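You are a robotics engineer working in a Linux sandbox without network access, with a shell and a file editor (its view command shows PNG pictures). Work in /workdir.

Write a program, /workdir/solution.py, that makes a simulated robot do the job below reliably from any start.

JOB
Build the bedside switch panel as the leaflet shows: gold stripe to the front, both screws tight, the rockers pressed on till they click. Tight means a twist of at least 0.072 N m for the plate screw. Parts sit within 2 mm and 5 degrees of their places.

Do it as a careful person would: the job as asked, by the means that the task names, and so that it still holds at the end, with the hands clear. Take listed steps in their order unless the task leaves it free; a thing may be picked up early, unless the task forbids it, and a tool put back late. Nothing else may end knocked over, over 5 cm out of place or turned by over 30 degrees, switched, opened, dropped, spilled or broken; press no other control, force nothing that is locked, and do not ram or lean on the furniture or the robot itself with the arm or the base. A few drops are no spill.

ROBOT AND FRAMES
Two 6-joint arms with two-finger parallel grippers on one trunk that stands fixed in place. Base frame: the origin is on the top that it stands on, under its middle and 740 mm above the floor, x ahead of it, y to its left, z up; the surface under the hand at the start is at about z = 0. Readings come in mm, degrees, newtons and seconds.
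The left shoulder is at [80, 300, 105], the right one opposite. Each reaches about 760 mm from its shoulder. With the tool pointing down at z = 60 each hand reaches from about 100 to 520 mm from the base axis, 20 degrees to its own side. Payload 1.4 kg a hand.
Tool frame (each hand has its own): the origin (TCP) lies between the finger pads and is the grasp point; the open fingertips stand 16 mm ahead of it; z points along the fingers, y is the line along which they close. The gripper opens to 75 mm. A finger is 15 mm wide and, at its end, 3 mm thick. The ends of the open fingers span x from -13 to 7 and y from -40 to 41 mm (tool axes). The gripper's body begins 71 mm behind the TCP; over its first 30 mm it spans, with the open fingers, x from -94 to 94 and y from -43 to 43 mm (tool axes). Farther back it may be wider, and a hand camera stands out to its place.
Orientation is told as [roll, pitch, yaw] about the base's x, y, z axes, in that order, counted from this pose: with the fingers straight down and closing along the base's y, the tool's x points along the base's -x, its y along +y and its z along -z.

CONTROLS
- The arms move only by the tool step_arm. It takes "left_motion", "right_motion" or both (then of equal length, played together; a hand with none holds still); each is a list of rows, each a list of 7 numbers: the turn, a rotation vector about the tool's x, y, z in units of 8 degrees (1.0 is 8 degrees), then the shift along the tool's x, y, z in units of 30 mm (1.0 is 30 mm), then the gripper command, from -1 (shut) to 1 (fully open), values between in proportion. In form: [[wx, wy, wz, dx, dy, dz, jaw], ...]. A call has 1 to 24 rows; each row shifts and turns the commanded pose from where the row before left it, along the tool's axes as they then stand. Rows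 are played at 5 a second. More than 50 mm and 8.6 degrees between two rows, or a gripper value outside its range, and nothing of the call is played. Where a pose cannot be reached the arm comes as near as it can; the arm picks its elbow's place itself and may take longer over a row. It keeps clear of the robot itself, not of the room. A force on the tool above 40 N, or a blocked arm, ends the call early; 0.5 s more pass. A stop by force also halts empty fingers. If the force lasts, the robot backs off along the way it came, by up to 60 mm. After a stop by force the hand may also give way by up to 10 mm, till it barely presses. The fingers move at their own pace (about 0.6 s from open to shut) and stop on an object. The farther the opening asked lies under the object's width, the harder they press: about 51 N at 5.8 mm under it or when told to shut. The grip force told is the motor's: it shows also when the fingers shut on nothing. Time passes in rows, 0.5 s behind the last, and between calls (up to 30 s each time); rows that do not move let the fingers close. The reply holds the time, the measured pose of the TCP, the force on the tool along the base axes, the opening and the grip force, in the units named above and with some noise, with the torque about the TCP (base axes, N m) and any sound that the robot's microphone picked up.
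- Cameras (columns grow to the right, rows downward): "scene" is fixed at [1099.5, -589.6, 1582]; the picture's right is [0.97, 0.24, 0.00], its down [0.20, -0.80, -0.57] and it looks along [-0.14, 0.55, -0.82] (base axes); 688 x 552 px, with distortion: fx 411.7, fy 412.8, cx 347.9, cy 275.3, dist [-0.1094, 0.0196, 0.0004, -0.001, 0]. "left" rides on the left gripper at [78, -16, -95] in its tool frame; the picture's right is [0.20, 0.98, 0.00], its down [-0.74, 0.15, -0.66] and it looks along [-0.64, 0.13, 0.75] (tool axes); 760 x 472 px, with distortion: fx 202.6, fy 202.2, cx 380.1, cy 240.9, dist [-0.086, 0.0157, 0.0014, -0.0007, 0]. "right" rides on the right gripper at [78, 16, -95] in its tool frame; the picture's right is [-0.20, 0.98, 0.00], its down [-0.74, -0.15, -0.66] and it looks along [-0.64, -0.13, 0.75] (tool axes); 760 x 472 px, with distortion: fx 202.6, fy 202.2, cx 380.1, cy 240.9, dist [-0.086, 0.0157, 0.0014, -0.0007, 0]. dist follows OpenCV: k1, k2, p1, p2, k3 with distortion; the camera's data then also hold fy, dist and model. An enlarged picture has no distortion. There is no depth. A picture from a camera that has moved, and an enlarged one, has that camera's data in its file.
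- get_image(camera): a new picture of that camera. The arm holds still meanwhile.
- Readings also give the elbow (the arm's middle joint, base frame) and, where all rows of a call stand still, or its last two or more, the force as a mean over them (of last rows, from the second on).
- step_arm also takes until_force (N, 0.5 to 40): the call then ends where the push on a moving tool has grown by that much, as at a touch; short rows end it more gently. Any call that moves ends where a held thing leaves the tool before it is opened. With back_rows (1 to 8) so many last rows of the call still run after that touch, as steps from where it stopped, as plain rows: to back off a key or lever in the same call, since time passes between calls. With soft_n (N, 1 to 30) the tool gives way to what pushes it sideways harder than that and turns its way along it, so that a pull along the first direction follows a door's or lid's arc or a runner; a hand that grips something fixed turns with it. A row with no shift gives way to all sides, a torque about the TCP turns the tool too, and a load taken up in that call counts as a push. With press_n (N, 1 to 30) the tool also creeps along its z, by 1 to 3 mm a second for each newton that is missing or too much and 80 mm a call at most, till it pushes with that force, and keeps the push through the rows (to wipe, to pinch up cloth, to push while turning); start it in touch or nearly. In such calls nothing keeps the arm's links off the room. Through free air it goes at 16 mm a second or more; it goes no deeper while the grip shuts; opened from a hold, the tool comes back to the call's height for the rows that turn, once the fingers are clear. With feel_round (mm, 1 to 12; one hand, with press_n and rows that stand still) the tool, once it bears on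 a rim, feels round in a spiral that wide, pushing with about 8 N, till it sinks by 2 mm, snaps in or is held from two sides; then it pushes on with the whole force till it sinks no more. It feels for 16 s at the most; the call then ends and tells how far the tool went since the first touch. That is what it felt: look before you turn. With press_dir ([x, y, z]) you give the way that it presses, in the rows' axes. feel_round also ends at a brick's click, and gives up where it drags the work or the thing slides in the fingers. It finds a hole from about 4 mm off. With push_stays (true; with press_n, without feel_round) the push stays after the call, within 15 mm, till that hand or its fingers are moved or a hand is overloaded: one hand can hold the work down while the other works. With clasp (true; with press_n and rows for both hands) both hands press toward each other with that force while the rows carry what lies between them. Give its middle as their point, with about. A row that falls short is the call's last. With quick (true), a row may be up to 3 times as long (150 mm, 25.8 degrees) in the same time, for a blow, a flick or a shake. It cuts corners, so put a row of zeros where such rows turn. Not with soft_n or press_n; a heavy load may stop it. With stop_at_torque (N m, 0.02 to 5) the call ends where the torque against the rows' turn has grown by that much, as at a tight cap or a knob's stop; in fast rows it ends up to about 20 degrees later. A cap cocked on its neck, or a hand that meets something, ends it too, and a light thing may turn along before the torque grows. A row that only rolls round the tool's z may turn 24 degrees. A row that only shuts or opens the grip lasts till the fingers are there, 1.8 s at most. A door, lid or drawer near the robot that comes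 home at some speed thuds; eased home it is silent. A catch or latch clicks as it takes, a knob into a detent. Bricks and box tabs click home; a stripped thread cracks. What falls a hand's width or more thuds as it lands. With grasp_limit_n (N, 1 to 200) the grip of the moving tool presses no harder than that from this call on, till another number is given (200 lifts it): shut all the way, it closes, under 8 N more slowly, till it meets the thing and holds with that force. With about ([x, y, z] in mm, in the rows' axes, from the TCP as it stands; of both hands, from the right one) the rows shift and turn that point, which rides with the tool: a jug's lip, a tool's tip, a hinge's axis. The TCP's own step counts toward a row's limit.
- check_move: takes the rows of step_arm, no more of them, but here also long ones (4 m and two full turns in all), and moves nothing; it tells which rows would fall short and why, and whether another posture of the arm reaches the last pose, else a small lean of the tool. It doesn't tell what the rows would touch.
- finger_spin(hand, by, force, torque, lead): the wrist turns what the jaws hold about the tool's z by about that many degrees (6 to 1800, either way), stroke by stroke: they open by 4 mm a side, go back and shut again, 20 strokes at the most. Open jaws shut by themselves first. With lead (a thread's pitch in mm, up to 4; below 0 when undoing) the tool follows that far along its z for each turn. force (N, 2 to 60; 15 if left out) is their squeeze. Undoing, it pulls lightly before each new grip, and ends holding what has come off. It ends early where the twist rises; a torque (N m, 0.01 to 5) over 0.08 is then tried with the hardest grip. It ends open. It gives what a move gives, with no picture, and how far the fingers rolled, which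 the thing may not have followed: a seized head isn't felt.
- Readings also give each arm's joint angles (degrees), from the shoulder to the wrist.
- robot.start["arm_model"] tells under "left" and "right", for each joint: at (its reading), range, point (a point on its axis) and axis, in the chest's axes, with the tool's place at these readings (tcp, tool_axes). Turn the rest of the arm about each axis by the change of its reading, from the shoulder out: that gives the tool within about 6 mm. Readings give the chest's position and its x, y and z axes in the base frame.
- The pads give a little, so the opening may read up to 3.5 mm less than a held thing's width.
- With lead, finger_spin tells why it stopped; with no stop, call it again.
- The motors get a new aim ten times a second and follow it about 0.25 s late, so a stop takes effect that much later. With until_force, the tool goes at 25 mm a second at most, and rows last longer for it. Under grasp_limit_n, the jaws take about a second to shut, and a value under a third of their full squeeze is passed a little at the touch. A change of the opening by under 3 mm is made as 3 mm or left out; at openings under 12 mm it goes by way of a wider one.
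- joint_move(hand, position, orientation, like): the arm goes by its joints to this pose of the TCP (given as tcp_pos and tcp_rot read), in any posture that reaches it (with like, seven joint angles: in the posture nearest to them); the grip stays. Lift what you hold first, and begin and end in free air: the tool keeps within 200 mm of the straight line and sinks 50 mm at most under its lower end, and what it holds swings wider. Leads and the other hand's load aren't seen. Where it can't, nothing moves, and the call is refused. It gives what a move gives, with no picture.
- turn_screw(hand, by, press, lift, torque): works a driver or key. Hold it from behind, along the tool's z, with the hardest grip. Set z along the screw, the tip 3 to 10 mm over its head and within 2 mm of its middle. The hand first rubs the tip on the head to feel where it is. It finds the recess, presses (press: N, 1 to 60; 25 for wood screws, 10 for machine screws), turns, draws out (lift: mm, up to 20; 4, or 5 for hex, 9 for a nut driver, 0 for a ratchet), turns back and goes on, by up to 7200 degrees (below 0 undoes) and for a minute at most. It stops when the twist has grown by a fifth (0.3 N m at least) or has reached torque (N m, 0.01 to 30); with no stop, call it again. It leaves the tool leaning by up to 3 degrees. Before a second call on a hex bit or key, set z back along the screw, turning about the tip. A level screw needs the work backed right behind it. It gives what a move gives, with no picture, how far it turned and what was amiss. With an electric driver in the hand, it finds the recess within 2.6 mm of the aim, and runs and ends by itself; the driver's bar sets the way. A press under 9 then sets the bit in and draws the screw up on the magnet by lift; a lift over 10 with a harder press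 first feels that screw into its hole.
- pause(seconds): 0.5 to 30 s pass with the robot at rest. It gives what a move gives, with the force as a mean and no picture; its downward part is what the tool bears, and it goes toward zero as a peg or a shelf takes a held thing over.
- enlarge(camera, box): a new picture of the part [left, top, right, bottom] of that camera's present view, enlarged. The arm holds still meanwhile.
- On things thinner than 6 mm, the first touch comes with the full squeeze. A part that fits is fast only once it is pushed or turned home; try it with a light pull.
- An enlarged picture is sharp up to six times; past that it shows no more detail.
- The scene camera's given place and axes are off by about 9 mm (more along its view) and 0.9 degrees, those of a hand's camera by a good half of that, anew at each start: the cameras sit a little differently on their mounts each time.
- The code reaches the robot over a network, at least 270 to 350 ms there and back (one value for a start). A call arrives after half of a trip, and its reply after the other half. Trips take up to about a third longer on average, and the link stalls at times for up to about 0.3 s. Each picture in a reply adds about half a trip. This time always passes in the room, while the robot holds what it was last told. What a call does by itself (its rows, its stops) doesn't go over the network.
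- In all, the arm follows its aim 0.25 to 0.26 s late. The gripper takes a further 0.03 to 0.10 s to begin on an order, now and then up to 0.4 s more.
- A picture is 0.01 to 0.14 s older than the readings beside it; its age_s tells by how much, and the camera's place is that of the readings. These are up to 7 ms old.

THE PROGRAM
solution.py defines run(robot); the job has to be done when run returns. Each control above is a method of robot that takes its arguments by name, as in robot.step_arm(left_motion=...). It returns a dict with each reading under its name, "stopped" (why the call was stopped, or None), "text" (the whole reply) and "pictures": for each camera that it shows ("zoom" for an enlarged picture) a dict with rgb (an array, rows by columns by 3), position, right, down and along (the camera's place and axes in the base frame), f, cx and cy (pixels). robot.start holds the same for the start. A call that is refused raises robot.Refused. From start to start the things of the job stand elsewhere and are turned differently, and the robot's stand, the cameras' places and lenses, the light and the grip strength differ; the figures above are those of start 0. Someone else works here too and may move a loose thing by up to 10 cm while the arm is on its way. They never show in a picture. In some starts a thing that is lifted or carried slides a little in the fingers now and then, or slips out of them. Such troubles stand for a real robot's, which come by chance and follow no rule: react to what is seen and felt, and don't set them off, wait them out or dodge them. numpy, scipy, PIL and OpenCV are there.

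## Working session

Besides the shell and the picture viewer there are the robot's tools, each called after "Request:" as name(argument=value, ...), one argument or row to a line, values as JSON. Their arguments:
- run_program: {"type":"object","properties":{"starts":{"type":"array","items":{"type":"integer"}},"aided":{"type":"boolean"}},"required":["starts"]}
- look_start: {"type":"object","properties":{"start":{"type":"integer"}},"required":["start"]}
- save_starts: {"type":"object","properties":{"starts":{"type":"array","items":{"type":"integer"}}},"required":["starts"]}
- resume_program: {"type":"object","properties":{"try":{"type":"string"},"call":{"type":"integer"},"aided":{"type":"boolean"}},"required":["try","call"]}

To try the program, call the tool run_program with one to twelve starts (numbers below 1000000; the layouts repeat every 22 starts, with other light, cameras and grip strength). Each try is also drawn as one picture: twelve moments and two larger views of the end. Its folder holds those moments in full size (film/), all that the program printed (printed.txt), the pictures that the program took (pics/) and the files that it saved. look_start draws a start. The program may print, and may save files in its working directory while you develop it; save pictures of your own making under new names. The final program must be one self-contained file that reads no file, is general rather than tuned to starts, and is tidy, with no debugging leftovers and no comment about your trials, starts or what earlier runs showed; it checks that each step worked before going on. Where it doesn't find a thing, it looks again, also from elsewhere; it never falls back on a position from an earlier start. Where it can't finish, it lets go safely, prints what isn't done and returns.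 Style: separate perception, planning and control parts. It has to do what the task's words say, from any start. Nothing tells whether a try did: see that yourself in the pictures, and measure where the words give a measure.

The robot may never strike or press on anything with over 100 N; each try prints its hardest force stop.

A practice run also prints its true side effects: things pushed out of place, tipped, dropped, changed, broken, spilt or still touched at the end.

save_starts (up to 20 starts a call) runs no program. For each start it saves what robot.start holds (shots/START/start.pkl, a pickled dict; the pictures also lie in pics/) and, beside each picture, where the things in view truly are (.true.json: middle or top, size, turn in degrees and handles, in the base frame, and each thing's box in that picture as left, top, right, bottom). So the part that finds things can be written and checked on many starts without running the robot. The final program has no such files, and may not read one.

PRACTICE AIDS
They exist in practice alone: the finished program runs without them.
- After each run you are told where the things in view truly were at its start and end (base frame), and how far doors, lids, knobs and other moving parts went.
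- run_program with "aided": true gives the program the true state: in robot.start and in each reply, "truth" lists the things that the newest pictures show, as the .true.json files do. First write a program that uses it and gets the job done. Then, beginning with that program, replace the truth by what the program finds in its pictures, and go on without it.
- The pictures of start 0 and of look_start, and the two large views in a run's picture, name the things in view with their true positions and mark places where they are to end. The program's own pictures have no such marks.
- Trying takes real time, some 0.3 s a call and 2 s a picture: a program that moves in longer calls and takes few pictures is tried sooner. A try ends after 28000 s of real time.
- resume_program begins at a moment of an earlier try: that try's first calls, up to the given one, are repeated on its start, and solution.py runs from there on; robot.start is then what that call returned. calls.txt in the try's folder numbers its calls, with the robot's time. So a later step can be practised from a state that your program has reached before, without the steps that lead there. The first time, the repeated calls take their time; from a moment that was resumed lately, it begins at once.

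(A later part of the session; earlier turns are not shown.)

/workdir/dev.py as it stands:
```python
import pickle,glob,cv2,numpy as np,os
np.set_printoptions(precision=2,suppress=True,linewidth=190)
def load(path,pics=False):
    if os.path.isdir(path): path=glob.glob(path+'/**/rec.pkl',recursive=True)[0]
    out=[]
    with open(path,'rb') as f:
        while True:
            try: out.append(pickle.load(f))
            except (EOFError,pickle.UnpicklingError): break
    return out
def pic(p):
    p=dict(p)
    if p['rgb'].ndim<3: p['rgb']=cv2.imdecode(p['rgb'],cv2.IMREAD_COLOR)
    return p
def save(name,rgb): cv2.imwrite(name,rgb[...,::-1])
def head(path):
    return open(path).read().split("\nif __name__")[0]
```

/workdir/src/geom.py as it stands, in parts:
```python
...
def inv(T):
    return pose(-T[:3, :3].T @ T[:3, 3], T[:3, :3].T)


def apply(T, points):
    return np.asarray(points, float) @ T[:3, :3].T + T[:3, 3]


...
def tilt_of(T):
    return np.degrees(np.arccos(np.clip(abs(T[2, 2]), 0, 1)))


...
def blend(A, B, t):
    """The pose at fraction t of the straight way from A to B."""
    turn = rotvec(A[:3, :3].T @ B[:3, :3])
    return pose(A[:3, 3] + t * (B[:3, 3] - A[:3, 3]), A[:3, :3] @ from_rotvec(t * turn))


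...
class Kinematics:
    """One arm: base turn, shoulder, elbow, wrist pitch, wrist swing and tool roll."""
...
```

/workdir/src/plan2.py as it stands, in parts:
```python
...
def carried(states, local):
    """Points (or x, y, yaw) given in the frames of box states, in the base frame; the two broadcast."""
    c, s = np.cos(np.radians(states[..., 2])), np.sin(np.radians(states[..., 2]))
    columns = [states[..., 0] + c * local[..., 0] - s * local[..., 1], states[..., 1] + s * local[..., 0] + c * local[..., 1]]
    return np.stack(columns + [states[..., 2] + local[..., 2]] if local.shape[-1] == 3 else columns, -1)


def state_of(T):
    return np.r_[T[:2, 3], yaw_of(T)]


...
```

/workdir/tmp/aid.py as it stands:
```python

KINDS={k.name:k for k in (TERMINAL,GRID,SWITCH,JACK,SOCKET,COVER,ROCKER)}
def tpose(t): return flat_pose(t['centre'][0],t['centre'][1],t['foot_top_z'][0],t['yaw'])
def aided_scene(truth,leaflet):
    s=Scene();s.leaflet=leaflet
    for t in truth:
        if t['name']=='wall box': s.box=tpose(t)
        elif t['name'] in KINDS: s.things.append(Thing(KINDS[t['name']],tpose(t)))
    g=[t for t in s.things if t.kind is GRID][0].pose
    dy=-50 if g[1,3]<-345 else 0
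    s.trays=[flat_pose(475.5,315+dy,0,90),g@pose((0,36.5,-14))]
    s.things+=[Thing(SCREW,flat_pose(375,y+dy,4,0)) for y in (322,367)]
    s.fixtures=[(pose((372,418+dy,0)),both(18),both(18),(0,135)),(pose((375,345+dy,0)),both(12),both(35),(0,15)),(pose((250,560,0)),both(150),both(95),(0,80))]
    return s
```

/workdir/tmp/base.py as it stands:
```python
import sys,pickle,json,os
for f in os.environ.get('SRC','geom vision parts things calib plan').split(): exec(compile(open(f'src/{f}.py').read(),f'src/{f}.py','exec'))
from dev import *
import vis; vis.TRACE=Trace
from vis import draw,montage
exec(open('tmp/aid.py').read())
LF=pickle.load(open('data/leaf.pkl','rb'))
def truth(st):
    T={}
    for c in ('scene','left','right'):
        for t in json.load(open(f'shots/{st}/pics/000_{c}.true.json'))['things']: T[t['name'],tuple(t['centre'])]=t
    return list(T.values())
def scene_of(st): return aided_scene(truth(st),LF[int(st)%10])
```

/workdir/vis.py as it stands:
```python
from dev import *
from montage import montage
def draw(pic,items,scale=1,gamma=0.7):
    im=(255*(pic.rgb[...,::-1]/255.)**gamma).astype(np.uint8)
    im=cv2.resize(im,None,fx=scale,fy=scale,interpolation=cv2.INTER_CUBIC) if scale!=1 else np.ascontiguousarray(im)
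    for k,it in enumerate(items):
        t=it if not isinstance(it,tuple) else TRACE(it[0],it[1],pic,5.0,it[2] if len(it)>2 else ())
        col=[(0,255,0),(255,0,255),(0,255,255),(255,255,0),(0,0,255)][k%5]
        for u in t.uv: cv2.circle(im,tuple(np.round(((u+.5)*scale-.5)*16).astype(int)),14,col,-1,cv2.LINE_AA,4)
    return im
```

```bash
cd /workdir; cat > tmp/p2.py <<'E'
import os;os.environ['SRC']='geom vision parts things calib plan plan2 arm'
from dev import head;exec(head('tmp/base.py'))
def pushes(run):
    L=load(run);out=[];cur=None;tb=None
    for n,name,kw,r,_ in L:
        if name=='note:push': cur=dict(kw,n=n,tb=tb,fits=[]);out.append(cur)
        elif name=='note:box' and cur: cur['fits'].append(kw)
        elif name in('get_image','start'):
            t=[t for t in r.get('truth',[]) if t['name']=='wall box']
            if t:
                tb=tpose(t[0])
                if cur: cur['ta']=tb
    return out
if __name__=='__main__':
  for run in sys.argv[1:]:
    for p in pushes(run):
        b=p['before'];pr=state_of(inv(b)@p['after']);f=p['fits'][-1];ac=state_of(inv(p['tb'])@p['ta']) if 'ta' in p else np.zeros(3)
        print(p['n'],p['side'][0],state_of(b).round(),p['point'].round(),int(round(np.degrees(np.arctan2(np.cross(p['normal'],p['way']),p['normal']@p['way'])))),int(p['length']),'pred',pr.round(),'act',ac.round(),'tilt',round(tilt_of(p['touch'])),len(p['log']),'miss',(p['end']-p['reached'])[:3,3].round(),'sup',[round(f['support'],2) for f in p['fits']],'err',(state_of(f['fit'])-state_of(p['ta'])).round() if 'ta' in p else '')
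E
./py tmp/p2.py runs/013_start1 2>&1 | grep -v -i deprec | grep -v 'print(' | cut -c1-170
```

```text
31 r [504.  17.  52.] [-85. -52.] 15 60 pred [ -6.  39. -12.] act [ -2.  38. -16.] tilt 39 5 miss [ 7. -2. -2.] sup [np.float64(0.78)] err [-0. -1. -0.]
43 l [473.  39.  36.] [85. 52.] -15 80 pred [-30. -58. -12.] act [-10. -65. -21.] tilt 12 5 miss [-3. 11.  5.] sup [np.float64(0.7)] err [-1. -2.  0.]
54 l [501. -22.  16.] [85. 52.] -15 80 pred [-30. -58. -12.] act [-10. -60. -21.] tilt 24 5 miss [-1.  6.  6.] sup [np.float64(0.73)] err [-1. -0.  0.]
66 r [508. -80.  -6.] [ 27. -52.] 15 46 pred [-13.  44.   2.] act [-5. 46.  2.] tilt 36 5 miss [ 6. -4.  7.] sup [np.float64(0.74)] err [ 0. -0. -0.]
78 l [509. -34.  -4.] [ 0. 52.] -15 80 pred [-18. -77.   3.] act [ -4. -87.   6.] tilt 39 5 miss [10. 11.  4.] sup [np.float64(0.74)] err [-2. -1. -0.]
89 r [ 497. -121.    2.] [ 27. -52.] 15 34 pred [-10.  32.   1.] act [-3. 34.  2.] tilt 12 4 miss [-1. -4. -5.] sup [np.float64(0.74)] err [-0. -0. -0.]
99 l [495. -87.   4.] [85. 52.] -15 34 pred [-13. -25.  -5.] act [ -1. -20.  -8.] tilt 36 4 miss [-0. -1.  3.] sup [np.float64(0.78)] err [-2. -1. -0.]
111 r [ 493. -108.   -4.] [ 27. -52.] 15 80 pred [-23.  76.   3.] act [-10.  89.   1.] tilt 24 5 miss [  7. -12.   1.] sup [np.float64(0.74)] err [ 0. -0. -1.]
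122 r [491. -18.  -4.] [  0. -52.] 15 46 pred [-10.  44.  -2.] act [-4. 48. -4.] tilt 36 5 miss [ 9. -6.  6.] sup [np.float64(0.73)] err [-0. -0. -0.]
134 l [490.  30.  -7.] [ 85. -52.] 15 60 pred [-23.  44.   9.] act [-3. 15.  5.] tilt 39 5 miss [-2. -1. -4.] sup [np.float64(0.31), np.float64(0.81)] err [-3. -3.  0.]
147 l [486.  42.  -2.] [ 55. -52.] 15 60 pred [-21.  52.   6.] act [-0.  2.  1.] tilt 39 5 miss [ 1. -3.  2.] sup [np.float64(0.25), np.float64(0.37), np.float64(0.71)] e
162 l [487.  45.  -1.] [ 55. -52.] 15 60 pred [-21.  52.   6.] act [-0.  5.  2.] tilt 39 5 miss [ 0. -0. -5.] sup [np.float64(0.25), np.float64(0.29), np.float64(0.71)] e
177 l [488.  52.   1.] [  0. -52.] 15 60 pred [-13.  58.  -2.] act [ -3.  37. -11.] tilt 24 5 miss [ 5.  8. -9.] sup [np.float64(0.78)] err [-1. -0.  1.]
187 l [484.  89.  -9.] [-27.  52.] 0 34 pred [  2. -33.   3.] act [-1. -9.  4.] tilt 0 4 miss [  0. -14. -11.] sup [np.float64(0.77)] err [-1. -1.  0.]
197 l [481.  79.  -6.] [ 85. -52.] 15 34 pred [-13.  25.   5.] act [ 0. 15.  6.] tilt 36 4 miss [ -1.   2. -10.] sup [np.float64(0.76)] err [-1. -1.  0.]
207 l [483.  94.   0.] [116.  52.] 0 34 pred [ -5. -20.  -7.] act [  1. -16.  -7.] tilt 24 4 miss [-4. -2. -1.] sup [np.float64(0.75)] err [-1. -1.  0.]
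218 l [484.  78.  -7.] [ 85. -52.] 15 46 pred [-18.  34.   7.] act [-0. 17.  7.] tilt 36 5 miss [ -0.   7. -12.] sup [np.float64(0.79)] err [-1. -1.  0.]
228 l [486.  95.   0.] [85. 52.] -15 34 pred [-13. -25.  -5.] act [  0. -23. -10.] tilt 12 4 miss [-2.  4. -9.] sup [np.float64(0.77)] err [-1. -1.  1.]
239 l [486.  72.  -9.] [ 85. -52.] 15 46 pred [-18.  34.   7.] act [1. 8. 4.] tilt 36 5 miss [ 2. -2.  2.] sup [np.float64(0.34), np.float64(0.75)] err [-2. -1.  0.]
251 l [487.  81.  -6.] [85. 52.] -15 24 pred [ -9. -18.  -3.] act [  1. -13.  -6.] tilt 24 4 miss [ -3.   0. -10.] sup [np.float64(0.71)] err [-1. -0.  0.]
261 l [488.  68. -12.] [-27.  52.] -30 10 pred [-4. -8.  1.] act [-1. -1.  1.] tilt 0 4 miss [-1. -7.  2.] sup [np.float64(0.71)] err [-1. -1. -0.]
271 l [487.  66. -11.] [-27.  52.] -30 10 pred [-4. -8.  1.] act [ 0. -1.  0.] tilt 0 4 miss [-2. -7.  3.] sup [np.float64(0.78)] err [-1. -0.  0.]
281 l [487.  66. -11.] [ 0. 52.] -30 10 pred [-4. -9.  1.] act [0. 0. 0.] tilt 0 4 miss [-3. -7.  0.] sup [np.float64(0.75)] err [-1. -0.  0.]
291 l [487.  66. -11.] [ 0. 52.] -30 10 pred [-4. -9.  1.] act [0. 0. 0.] tilt 0 4 miss [-3. -7.  2.] sup [np.float64(0.76)] err [-1. -1.  0.]
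301 l [487.  65. -11.] [-116.   52.] -15 24 pred [ -2. -13.   5.] act [ -2. -10.   5.] tilt 0 4 miss [ 3. -3. -2.] sup [np.float64(0.76)] err [-1. -1. -0.]
312 l [483.  56.  -6.] [ 55. -52.] 15 60 pred [-21.  52.   6.] act [-8. 37.  8.] tilt 36 5 miss [-1.  5. -9.] sup [np.float64(0.79)] err [-0. -0.  1.]
322 l [480.  94.   3.] [  0. -52.] 30 16 pred [-7. 14. -1.] act [0. 2. 0.] tilt 12 4 miss [ 3.  7. -5.] sup [np.float64(0.78)] err [-1. -0. -0.]
332 l [479.  97.   2.] [  0. -52.] 30 16 pred [-7. 14. -1.] act [-1.  2. -1.] tilt 12 4 miss [ 2.  7. -6.] sup [np.float64(0.78)] err [-1. -1.  0.]
342 l [478.  98.   1.] [  0. -52.] 30 16 pred [-7. 14. -1.] act [-1.  3. -1.] tilt 12 4 miss [ 2.  8. -4.] sup [np.float64(0.77)] err [-1. -1.  1.]
354 l [477. 101.   1.] [-116.   52.] 0 100 pred [ 11. -56.  20.] act [  7. -44.  21.] tilt 0 6 miss [ 4. -8. -5.] sup [np.float64(0.72)] err [-1. -0. -0.]
366 l [484.  58.  21.] [-116.   52.] 0 100 pred [ 11. -56.  20.] act [  6. -62.  28.] tilt 12 6 miss [-13.   6.  -2.] sup [np.float64(0.71)] err [-1. -0.  0.]
377 r [512.   2.  49.] [-134.  -34.] 0 34 pred [33.  4.  2.] act [33.  1.  5.] tilt 24 4 miss [-6.  0.  1.] sup [np.float64(0.7)] err [-1.  0. -1.]
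387 r [534.  27.  53.] [-116.  -52.] 0 5 pred [ 1.  3. -1.] act [ 0.  1. -1.] tilt 28 4 miss [-3.  3.  1.] sup [np.float64(0.79)] err [-0.  0. -0.]
399 l [533.  28.  53.] [134. -34.] -30 80 pred [-72.  27.   5.] act [-73.   6.   2.] tilt 39 5 miss [ 7.  4. -4.] sup [np.float64(0.73)] err [-1. -1.  1.]
411 r [483. -28.  56.] [-134.  -17.] 0 60 pred [59.  4.  2.] act [68.  2.  4.] tilt 12 5 miss [-9. -7.  2.] sup [np.float64(0.71)] err [-0. -1. -0.]
423 l [522.  29.  59.] [134.  17.] -30 80 pred [-63.  14.  11.] act [-69.  -2.  12.] tilt 28 5 miss [12.  5. -4.] sup [np.float64(0.77)] err [-1. -0.  0.]
434 l [488. -30.  71.] [116. -52.] 0 80 pred [-10.  46.  16.] act [1. 6. 3.] tilt 24 5 miss [-1.  4. -8.] sup [np.float64(0.42), np.float64(0.75)] err [-0. -0. -0.]
447 l [483. -28.  74.] [ 85. -52.] 0 80 pred [-11.  57.  15.] act [1. 5. 2.] tilt 24 5 miss [2. 1. 1.] sup [np.float64(0.28), np.float64(0.29), np.float64(0.74)] err [-0.
461 l [478. -25.  76.] [ 55. -52.] 0 100 pred [-11.  85.  15.] act [1. 7. 3.] tilt 24 6 miss [ 1.  1. -0.] sup [np.float64(0.24), np.float64(0.34), np.float64(0.38)] err 
```

```bash
cd /workdir; cat > tmp/p3.py <<'E'
from dev import head;exec(head('tmp/p2.py'))
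P=pushes('runs/013_start1')
for p in P:
    if p['n'] in (111,147,271,354,411):
        print(p['n'],p['side'],'way',(p['before'][:3,:2]@p['way'])[:2],'toolz',p['touch'][:3,2],'toolx',p['touch'][:3,0],p['length'])
        k=Kinematics(p['side'])
        for t,T,lag,F in p['log']:
            print('  ',round(t,2),(T[:3,3]-blend(p['touch'],p['end'],t)[:3,3]).round(1),'lag',lag.round(1),'F',F)
E
./py tmp/p3.py
```

```text
111 right way [-0.18  0.98] toolz [ 0.38  0.15 -0.91] toolx [-0.21  0.97  0.07] 80.0
   0.5 [  7.3 -35.7  -5.1] lag [ 2.8  1.3  0.7 -1.8 -4.4  1.4] F [ 0.1 -8.1  3.2]
   1.0 [ -0.1 -27.6 -13.9] lag [  3.6   1.2  -0.7  -3.  -10.5   0.2] F [ -1.7 -10.6   0.9]
   1 [-13.2   3.1 -11. ] lag [ 3.   0.8 -1.9 -4.1 -8.9 -0.3] F [-3.6 -8.3 -1.9]
   1 [-10.5  13.7  -1.7] lag [ 2.   0.3 -1.8 -5.  -5.6 -0.2] F [-3.9 -7.3 -1.2]
   1 [-6.6 12.5 -1.1] lag [ 1.1 -0.1 -1.7 -5.  -3.   0. ] F [-3.6 -5.4 -0.8]
147 left way [-0.23  0.97] toolz [ 0.35 -0.51 -0.78] toolx [-0.87  0.13 -0.48] 60.0
   0.5 [ -0.7 -18.4   6.7] lag [-1.3 -1.9  0.9  1.1  0.6 -1.2] F [ 5.9 -5.9  1.2]
   1.0 [ 0.4  7.3 -3.6] lag [-0.5 -1.7  0.4  0.8  0.2 -0.8] F [ 3.4 -1.3  0.5]
   1 [-0.3  6.  -3.8] lag [-0.  -1.6 -0.1  0.5 -0.2 -0.4] F [ 3.9 -1.6 -1.2]
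   1 [-0.5  5.  -2.6] lag [ 0.2 -1.4 -0.6  0.3 -0.4 -0. ] F [ 2.5 -1.1 -0.3]
   1 [-1.1  3.2 -2.2] lag [ 0.2 -1.2 -1.1  0.1 -0.7  0.4] F [1.5 0.3 0. ]
271 left way [-0.66 -0.75] toolz [ 0.  0. -1.] toolx [-0.24 -0.97  0.  ] 10.0
   1.0 [ 3.1  8.9 -3.5] lag [ 0.9 -1.5  0.6 -0.6 -0.6  0.5] F [5.1 0.7 1.9]
   1 [ 2.7  8.2 -3.3] lag [ 1.2 -1.5  0.2 -0.1 -2.2  0.3] F [3.5 1.9 0.1]
   1 [ 2.6  7.9 -3.2] lag [ 1.6 -1.5 -0.1  0.2 -3.7  0.1] F [ 3.3  4.4 -1.3]
   1 [ 2.1  7.  -3. ] lag [ 1.8 -1.5 -0.4  0.3 -5.1 -0.1] F [ 1.7  5.6 -1.5]
354 left way [ 0.01 -1.  ] toolz [ 0.  0. -1.] toolx [-0.97  0.23  0.  ] 100.0
   0.33 [-1.8 30.5 -1. ] lag [ 1.8  1.6 -0.8 -2.7 -4.4  1.7] F [-1.8  7.9  2.7]
   0.67 [-5.9 -9.9  2. ] lag [ 0.4  1.1  0.1 -3.5 -2.9  1. ] F [-2.1  3.3  3.1]
   1.0 [-5.9 16.7  3.6] lag [ 1.5  2.1 -1.1 -6.  -3.4  1.6] F [-3.4  8.9  3.5]
   1 [-4.5  8.7  5.3] lag [ 1.7  2.1 -0.5 -9.  -3.9  1.4] F [-4.4 10.9  5.5]
   1 [-4.3  8.3  5.2] lag [  1.9   2.2   0.1 -11.8  -4.4   1.2] F [-2.   9.9 10.6]
   1 [-4.1  7.9  4.9] lag [  2.1   2.3   0.7 -14.5  -4.9   0.9] F [-3.  10.4 11.2]
411 right way [0.56 0.83] toolz [ 0.19  0.09 -0.98] toolx [-0.26  0.96  0.04] 60.0
   0.5 [-19.2 -21.5 -12.7] lag [ 1.5  1.9 -2.2 -3.2 -1.5  1.7] F [-6.  -7.1  1.5]
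   1.0 [-21.8 -26.1  -8.6] lag [  2.1   1.6  -2.1 -10.4  -5.4   2.5] F [ -9.  -11.4   6.2]
   1 [ 2.7 -0.4 -3.5] lag [  1.7   1.   -1.8 -10.   -6.3   2.3] F [-5.3 -7.6  0.5]
   1 [ 9.   7.2 -1.2] lag [ 1.1  0.2 -1.5 -7.4 -6.2  1.8] F [-2.6 -6.4  0.5]
   1 [ 8.8  6.7 -1.9] lag [ 0.5 -0.5 -1.2 -4.9 -6.   1.4] F [-1.1 -4.1 -1.2]
```

```bash
cd /workdir; cat > tmp/p3.py <<'E'
from dev import head;exec(head('tmp/p2.py'))
import warnings;warnings.simplefilter('ignore')
D=[]
for run in('runs/013_start0','runs/013_start1','runs/013_start3'):
  for p in pushes(run):
    if 'ta' not in p or p['fits'][-1]['support']<.45: continue
    ac=state_of(inv(p['tb'])@p['ta']);c=np.r_[p['point'],40];tp=apply(inv(p['touch']),apply(p['before'],c))
    e=apply(inv(p['fits'][-1]['fit']),apply(p['reached'],tp))-c;n=p['normal'];t=np.array([-n[1],n[0]])
    d=carried(ac,p['point'])-p['point'];N=p['before'][:3,:2]@n
    over=np.degrees(np.arcsin(-p['touch'][:3,2]@N));F=np.array([l[3] for l in p['log']])
    lever=np.cross(p['point'],n)
    D.append((lever,d@n,ac[2],over,e[:2]@n,e[:2]@t,np.degrees(np.arctan2(np.cross(n,p['way']),n@p['way'])),p['length'],(-F@N).max(),np.degrees(np.arctan2(np.cross(n,ac[:2]),n@ac[:2])),p['touch'][:3,0]@N,abs(n[0])))
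D=np.array(D);print('lever moved turn over  pen slip angle len F dirn toolx end')
print(D[np.argsort(D[:,3])][D[np.argsort(D[:,3]),7]>30].round(1))
G=D[(D[:,1]>25)&(np.abs(D[:,0])>50)];print(np.sqrt(G[:,0]*G[:,1]/np.radians(G[:,2])-G[:,0]**2).round())
E
./py tmp/p3.py
```

```text
lever moved turn over  pen slip angle len F dirn toolx end
[[ -85.   122.8  -27.   -37.1   -0.4  -35.5  -15.   100.    10.3   -8.1    0.1    0. ]
 [ -55.    52.   -11.   -35.6    1.1  -16.2  -15.    46.     9.5   -2.1    0.2    0. ]
 [  55.    68.4   12.   -33.8   -4.8   19.5   15.    60.     9.9    5.     0.3    0. ]
 [  27.    66.5    3.   -33.4    0.5   17.7   15.    60.    10.2    3.5    0.1    0. ]
 [  -0.    87.8    6.   -31.3   -1.   -19.3  -15.    80.    12.5   -2.6    0.1    0. ]
 [  -0.    30.9    2.   -28.3    1.    -6.   -15.    34.     9.1   -6.7    0.7    0. ]
 [ -27.    51.5   -8.   -24.8   -0.2   -2.2    0.    46.     8.5    1.1    0.7    0. ]
 [  27.    32.7    7.   -22.7   -0.1   -7.1  -15.    34.     9.1   -2.     0.8    0. ]
 [  34.    36.1    5.   -21.9    1.6    4.7    0.    34.    10.6    1.    -0.1    1. ]
 [ -85.    32.3   -8.   -21.1   -0.1  -12.6  -15.    34.     8.1   -4.     0.9    0. ]
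 [   0.    48.    -4.   -19.4    1.3   13.6   15.    46.     9.     4.2    0.7    0. ]
 [  85.    66.7   16.   -18.6   -0.1    2.9    0.    60.     7.2    4.     0.8    0. ]
 [ -85.    93.5  -21.   -16.7    0.8  -27.   -15.    80.    10.    -9.3    0.8    0. ]
 [  27.    46.7    2.   -15.8    1.6   17.    15.    46.     8.8    6.     0.6    0. ]
 [-116.    46.4  -11.   -11.6   -0.4    2.9   15.    46.     5.6    1.3    0.6    0. ]
 [  85.    47.4   12.   -11.5    0.4   -6.6  -15.    46.     9.4   -7.3    0.1    0. ]
 [-116.   142.3  -32.   -10.9   -0.7  -18.3    0.   125.    12.2   -3.2    0.6    0. ]
 [ 116.   122.9   28.   -10.6   -4.3   19.6    0.   100.    10.1    5.6    0.6    0. ]
 [ -85.    99.3  -21.   -10.3   -1.2  -28.2  -15.    80.    12.7   -9.     0.6    0. ]
 [  17.    70.     4.   -10.3    1.     3.4    0.    60.    14.5    1.3    0.6    1. ]
 [  27.    89.     1.   -10.2   -0.    20.5   15.    80.    10.7    6.6    1.     0. ]
 [  85.    31.5    8.    -9.9    1.1   15.2   15.    34.     8.8   -4.     0.3    0. ]
 [  17.    75.4   12.    -9.8    0.1  -21.3  -30.    80.     8.9    1.5    0.9    1. ]
 [  85.    49.9   12.    -8.1    1.8   19.4   15.    46.     6.3    0.7    0.9    0. ]
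 [  55.    33.3    5.    -7.8    0.    14.9   15.    34.     9.5   -2.     1.     0. ]
 [ 116.    12.1    3.    -7.6   30.3    5.2    0.    34.     5.4  -10.5    0.9    0. ]
 [ 116.   144.5   34.    -7.5   -2.9   14.5    0.   125.    12.6    8.3    0.9    0. ]
 [ -34.    32.1   -5.    -7.5    2.9   17.2   30.    46.     5.     3.2    0.9    1. ]
 [-116.    30.5   -7.    -7.2    1.6   -2.     0.    34.     6.1    3.6    0.9    0. ]
 [-116.   117.2  -26.    -5.7   -5.    -5.5    0.   100.    11.3   -5.9    0.2    0. ]
 [ -27.   137.9   -5.    -5.    -1.5  -11.2  -15.   125.    13.8  -10.4    0.8    0. ]
 [ -34.    72.3    2.    -4.8    1.7  -31.1  -30.    80.    10.1   -4.7    1.     1. ]
 [ -27.   100.6  -12.    -4.5   -1.1    4.5    0.    80.    14.8   -3.8    0.8    0. ]
 [ -85.    62.5   -8.    -4.2    0.4  -17.7  -15.    60.     8.9    1.2    1.     0. ]
 [ -85.    38.6  -10.    -3.8    1.6  -14.   -15.    34.     5.8    0.     1.     0. ]
 [  55.    43.6    7.    -3.5    1.5    9.1    0.    46.     8.4   -5.9    1.     0. ]
 [  27.    35.1    2.    -3.2    1.1    7.5   15.    34.     9.4    4.7    0.9    0. ]
 [ -85.    63.4  -16.    -1.3   -0.6    4.3   15.    60.     8.     2.6    1.     0. ]
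 [ 116.    89.1   21.     0.     4.8   -1.2    0.   100.    10.9    9.    -0.2    0. ]
 [  27.    11.4    4.     0.     8.     1.7    0.    34.    13.7   -8.4   -0.2    0. ]
 [ 116.   145.7   35.     0.    -0.5   19.2    0.   125.    13.2    7.1    0.9    0. ]
 [-116.    65.1  -15.     0.3   -0.7   -8.3    0.    60.     8.5    0.3    1.     0. ]
 [  85.   120.4   26.     1.4   -1.4   13.1    0.   100.    11.     7.5    1.     0. ]
 [  85.   118.6   26.     2.2   -2.1   11.1    0.   100.     9.8    5.4    1.     0. ]
 [ -85.    51.5  -13.     2.5   -4.9    2.9   15.    46.     8.2    0.8    1.     0. ]
 [  -0.    23.2   -2.     2.9    2.3   11.4   30.    34.    10.2    8.3    1.     1. ]
 [ 116.   127.2   28.     3.9  -13.2    4.3    0.   100.    10.8    8.8    0.8    0. ]
 [  55.    47.8    7.     8.     6.     5.2    0.    60.     9.2   -4.     1.     0. ]
 [ -17.    53.    -9.    11.    61.2   21.6   30.    80.     9.8    4.     0.9    1. ]
 [  85.    14.3    4.    11.1   34.    14.8   15.    46.     4.9   -4.    -0.4    0. ]
 [  85.    27.9    7.    12.1   11.6   15.1   15.    46.     9.1    0.3   -0.     0. ]
 [  85.    24.3    6.    12.9    8.4   12.2   15.    34.     7.7   -1.6   -0.     0. ]
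 [   0.    38.   -11.    13.     9.9    9.6   15.    60.     6.8    5.2   -0.5    0. ]
 [  55.    45.5    8.    13.9    8.8   11.7   15.    60.     8.5   12.    -0.3    0. ]
 [  85.    99.3   22.    18.6    6.4   22.3   15.   100.    10.7   15.6    0.7    0. ]
 [   0.    23.1   -3.    19.    12.     9.4   30.    46.     9.5   10.5    0.7    1. ]
 [  85.     8.4    2.    23.4   72.9    2.1    0.    80.     7.2   -5.8    0.4    0. ]
 [-116.    12.    -3.    23.7   47.9   -1.5    0.    60.     6.5   -2.     0.     0. ]
 [ 116.    11.8    3.    23.8   67.     4.     0.    80.     6.7  -12.    -0.     0. ]
 [  85.    15.     4.    24.    73.1   -1.1    0.    80.     8.2   -1.6    0.2    0. ]
 [  85.    22.4    5.    27.8   40.1    9.6   15.    60.     7.2   10.8   -0.5    0. ]
 [  55.     3.     1.    30.1   57.8   17.6   15.    60.     5.7    2.     0.1    0. ]
 [  55.     7.     2.    30.3   50.1   16.    15.    60.     5.5    1.     0.1    0. ]]
[110. 122. 114. 122. 124. 136. 129. 121. 110. 126. 120. 112. 125. 110. 107. 122. 121. 125. 110. 176. 128. 127. 124. 121. 122. 109. 114. 109. 122. 119. 129. 134.]
```

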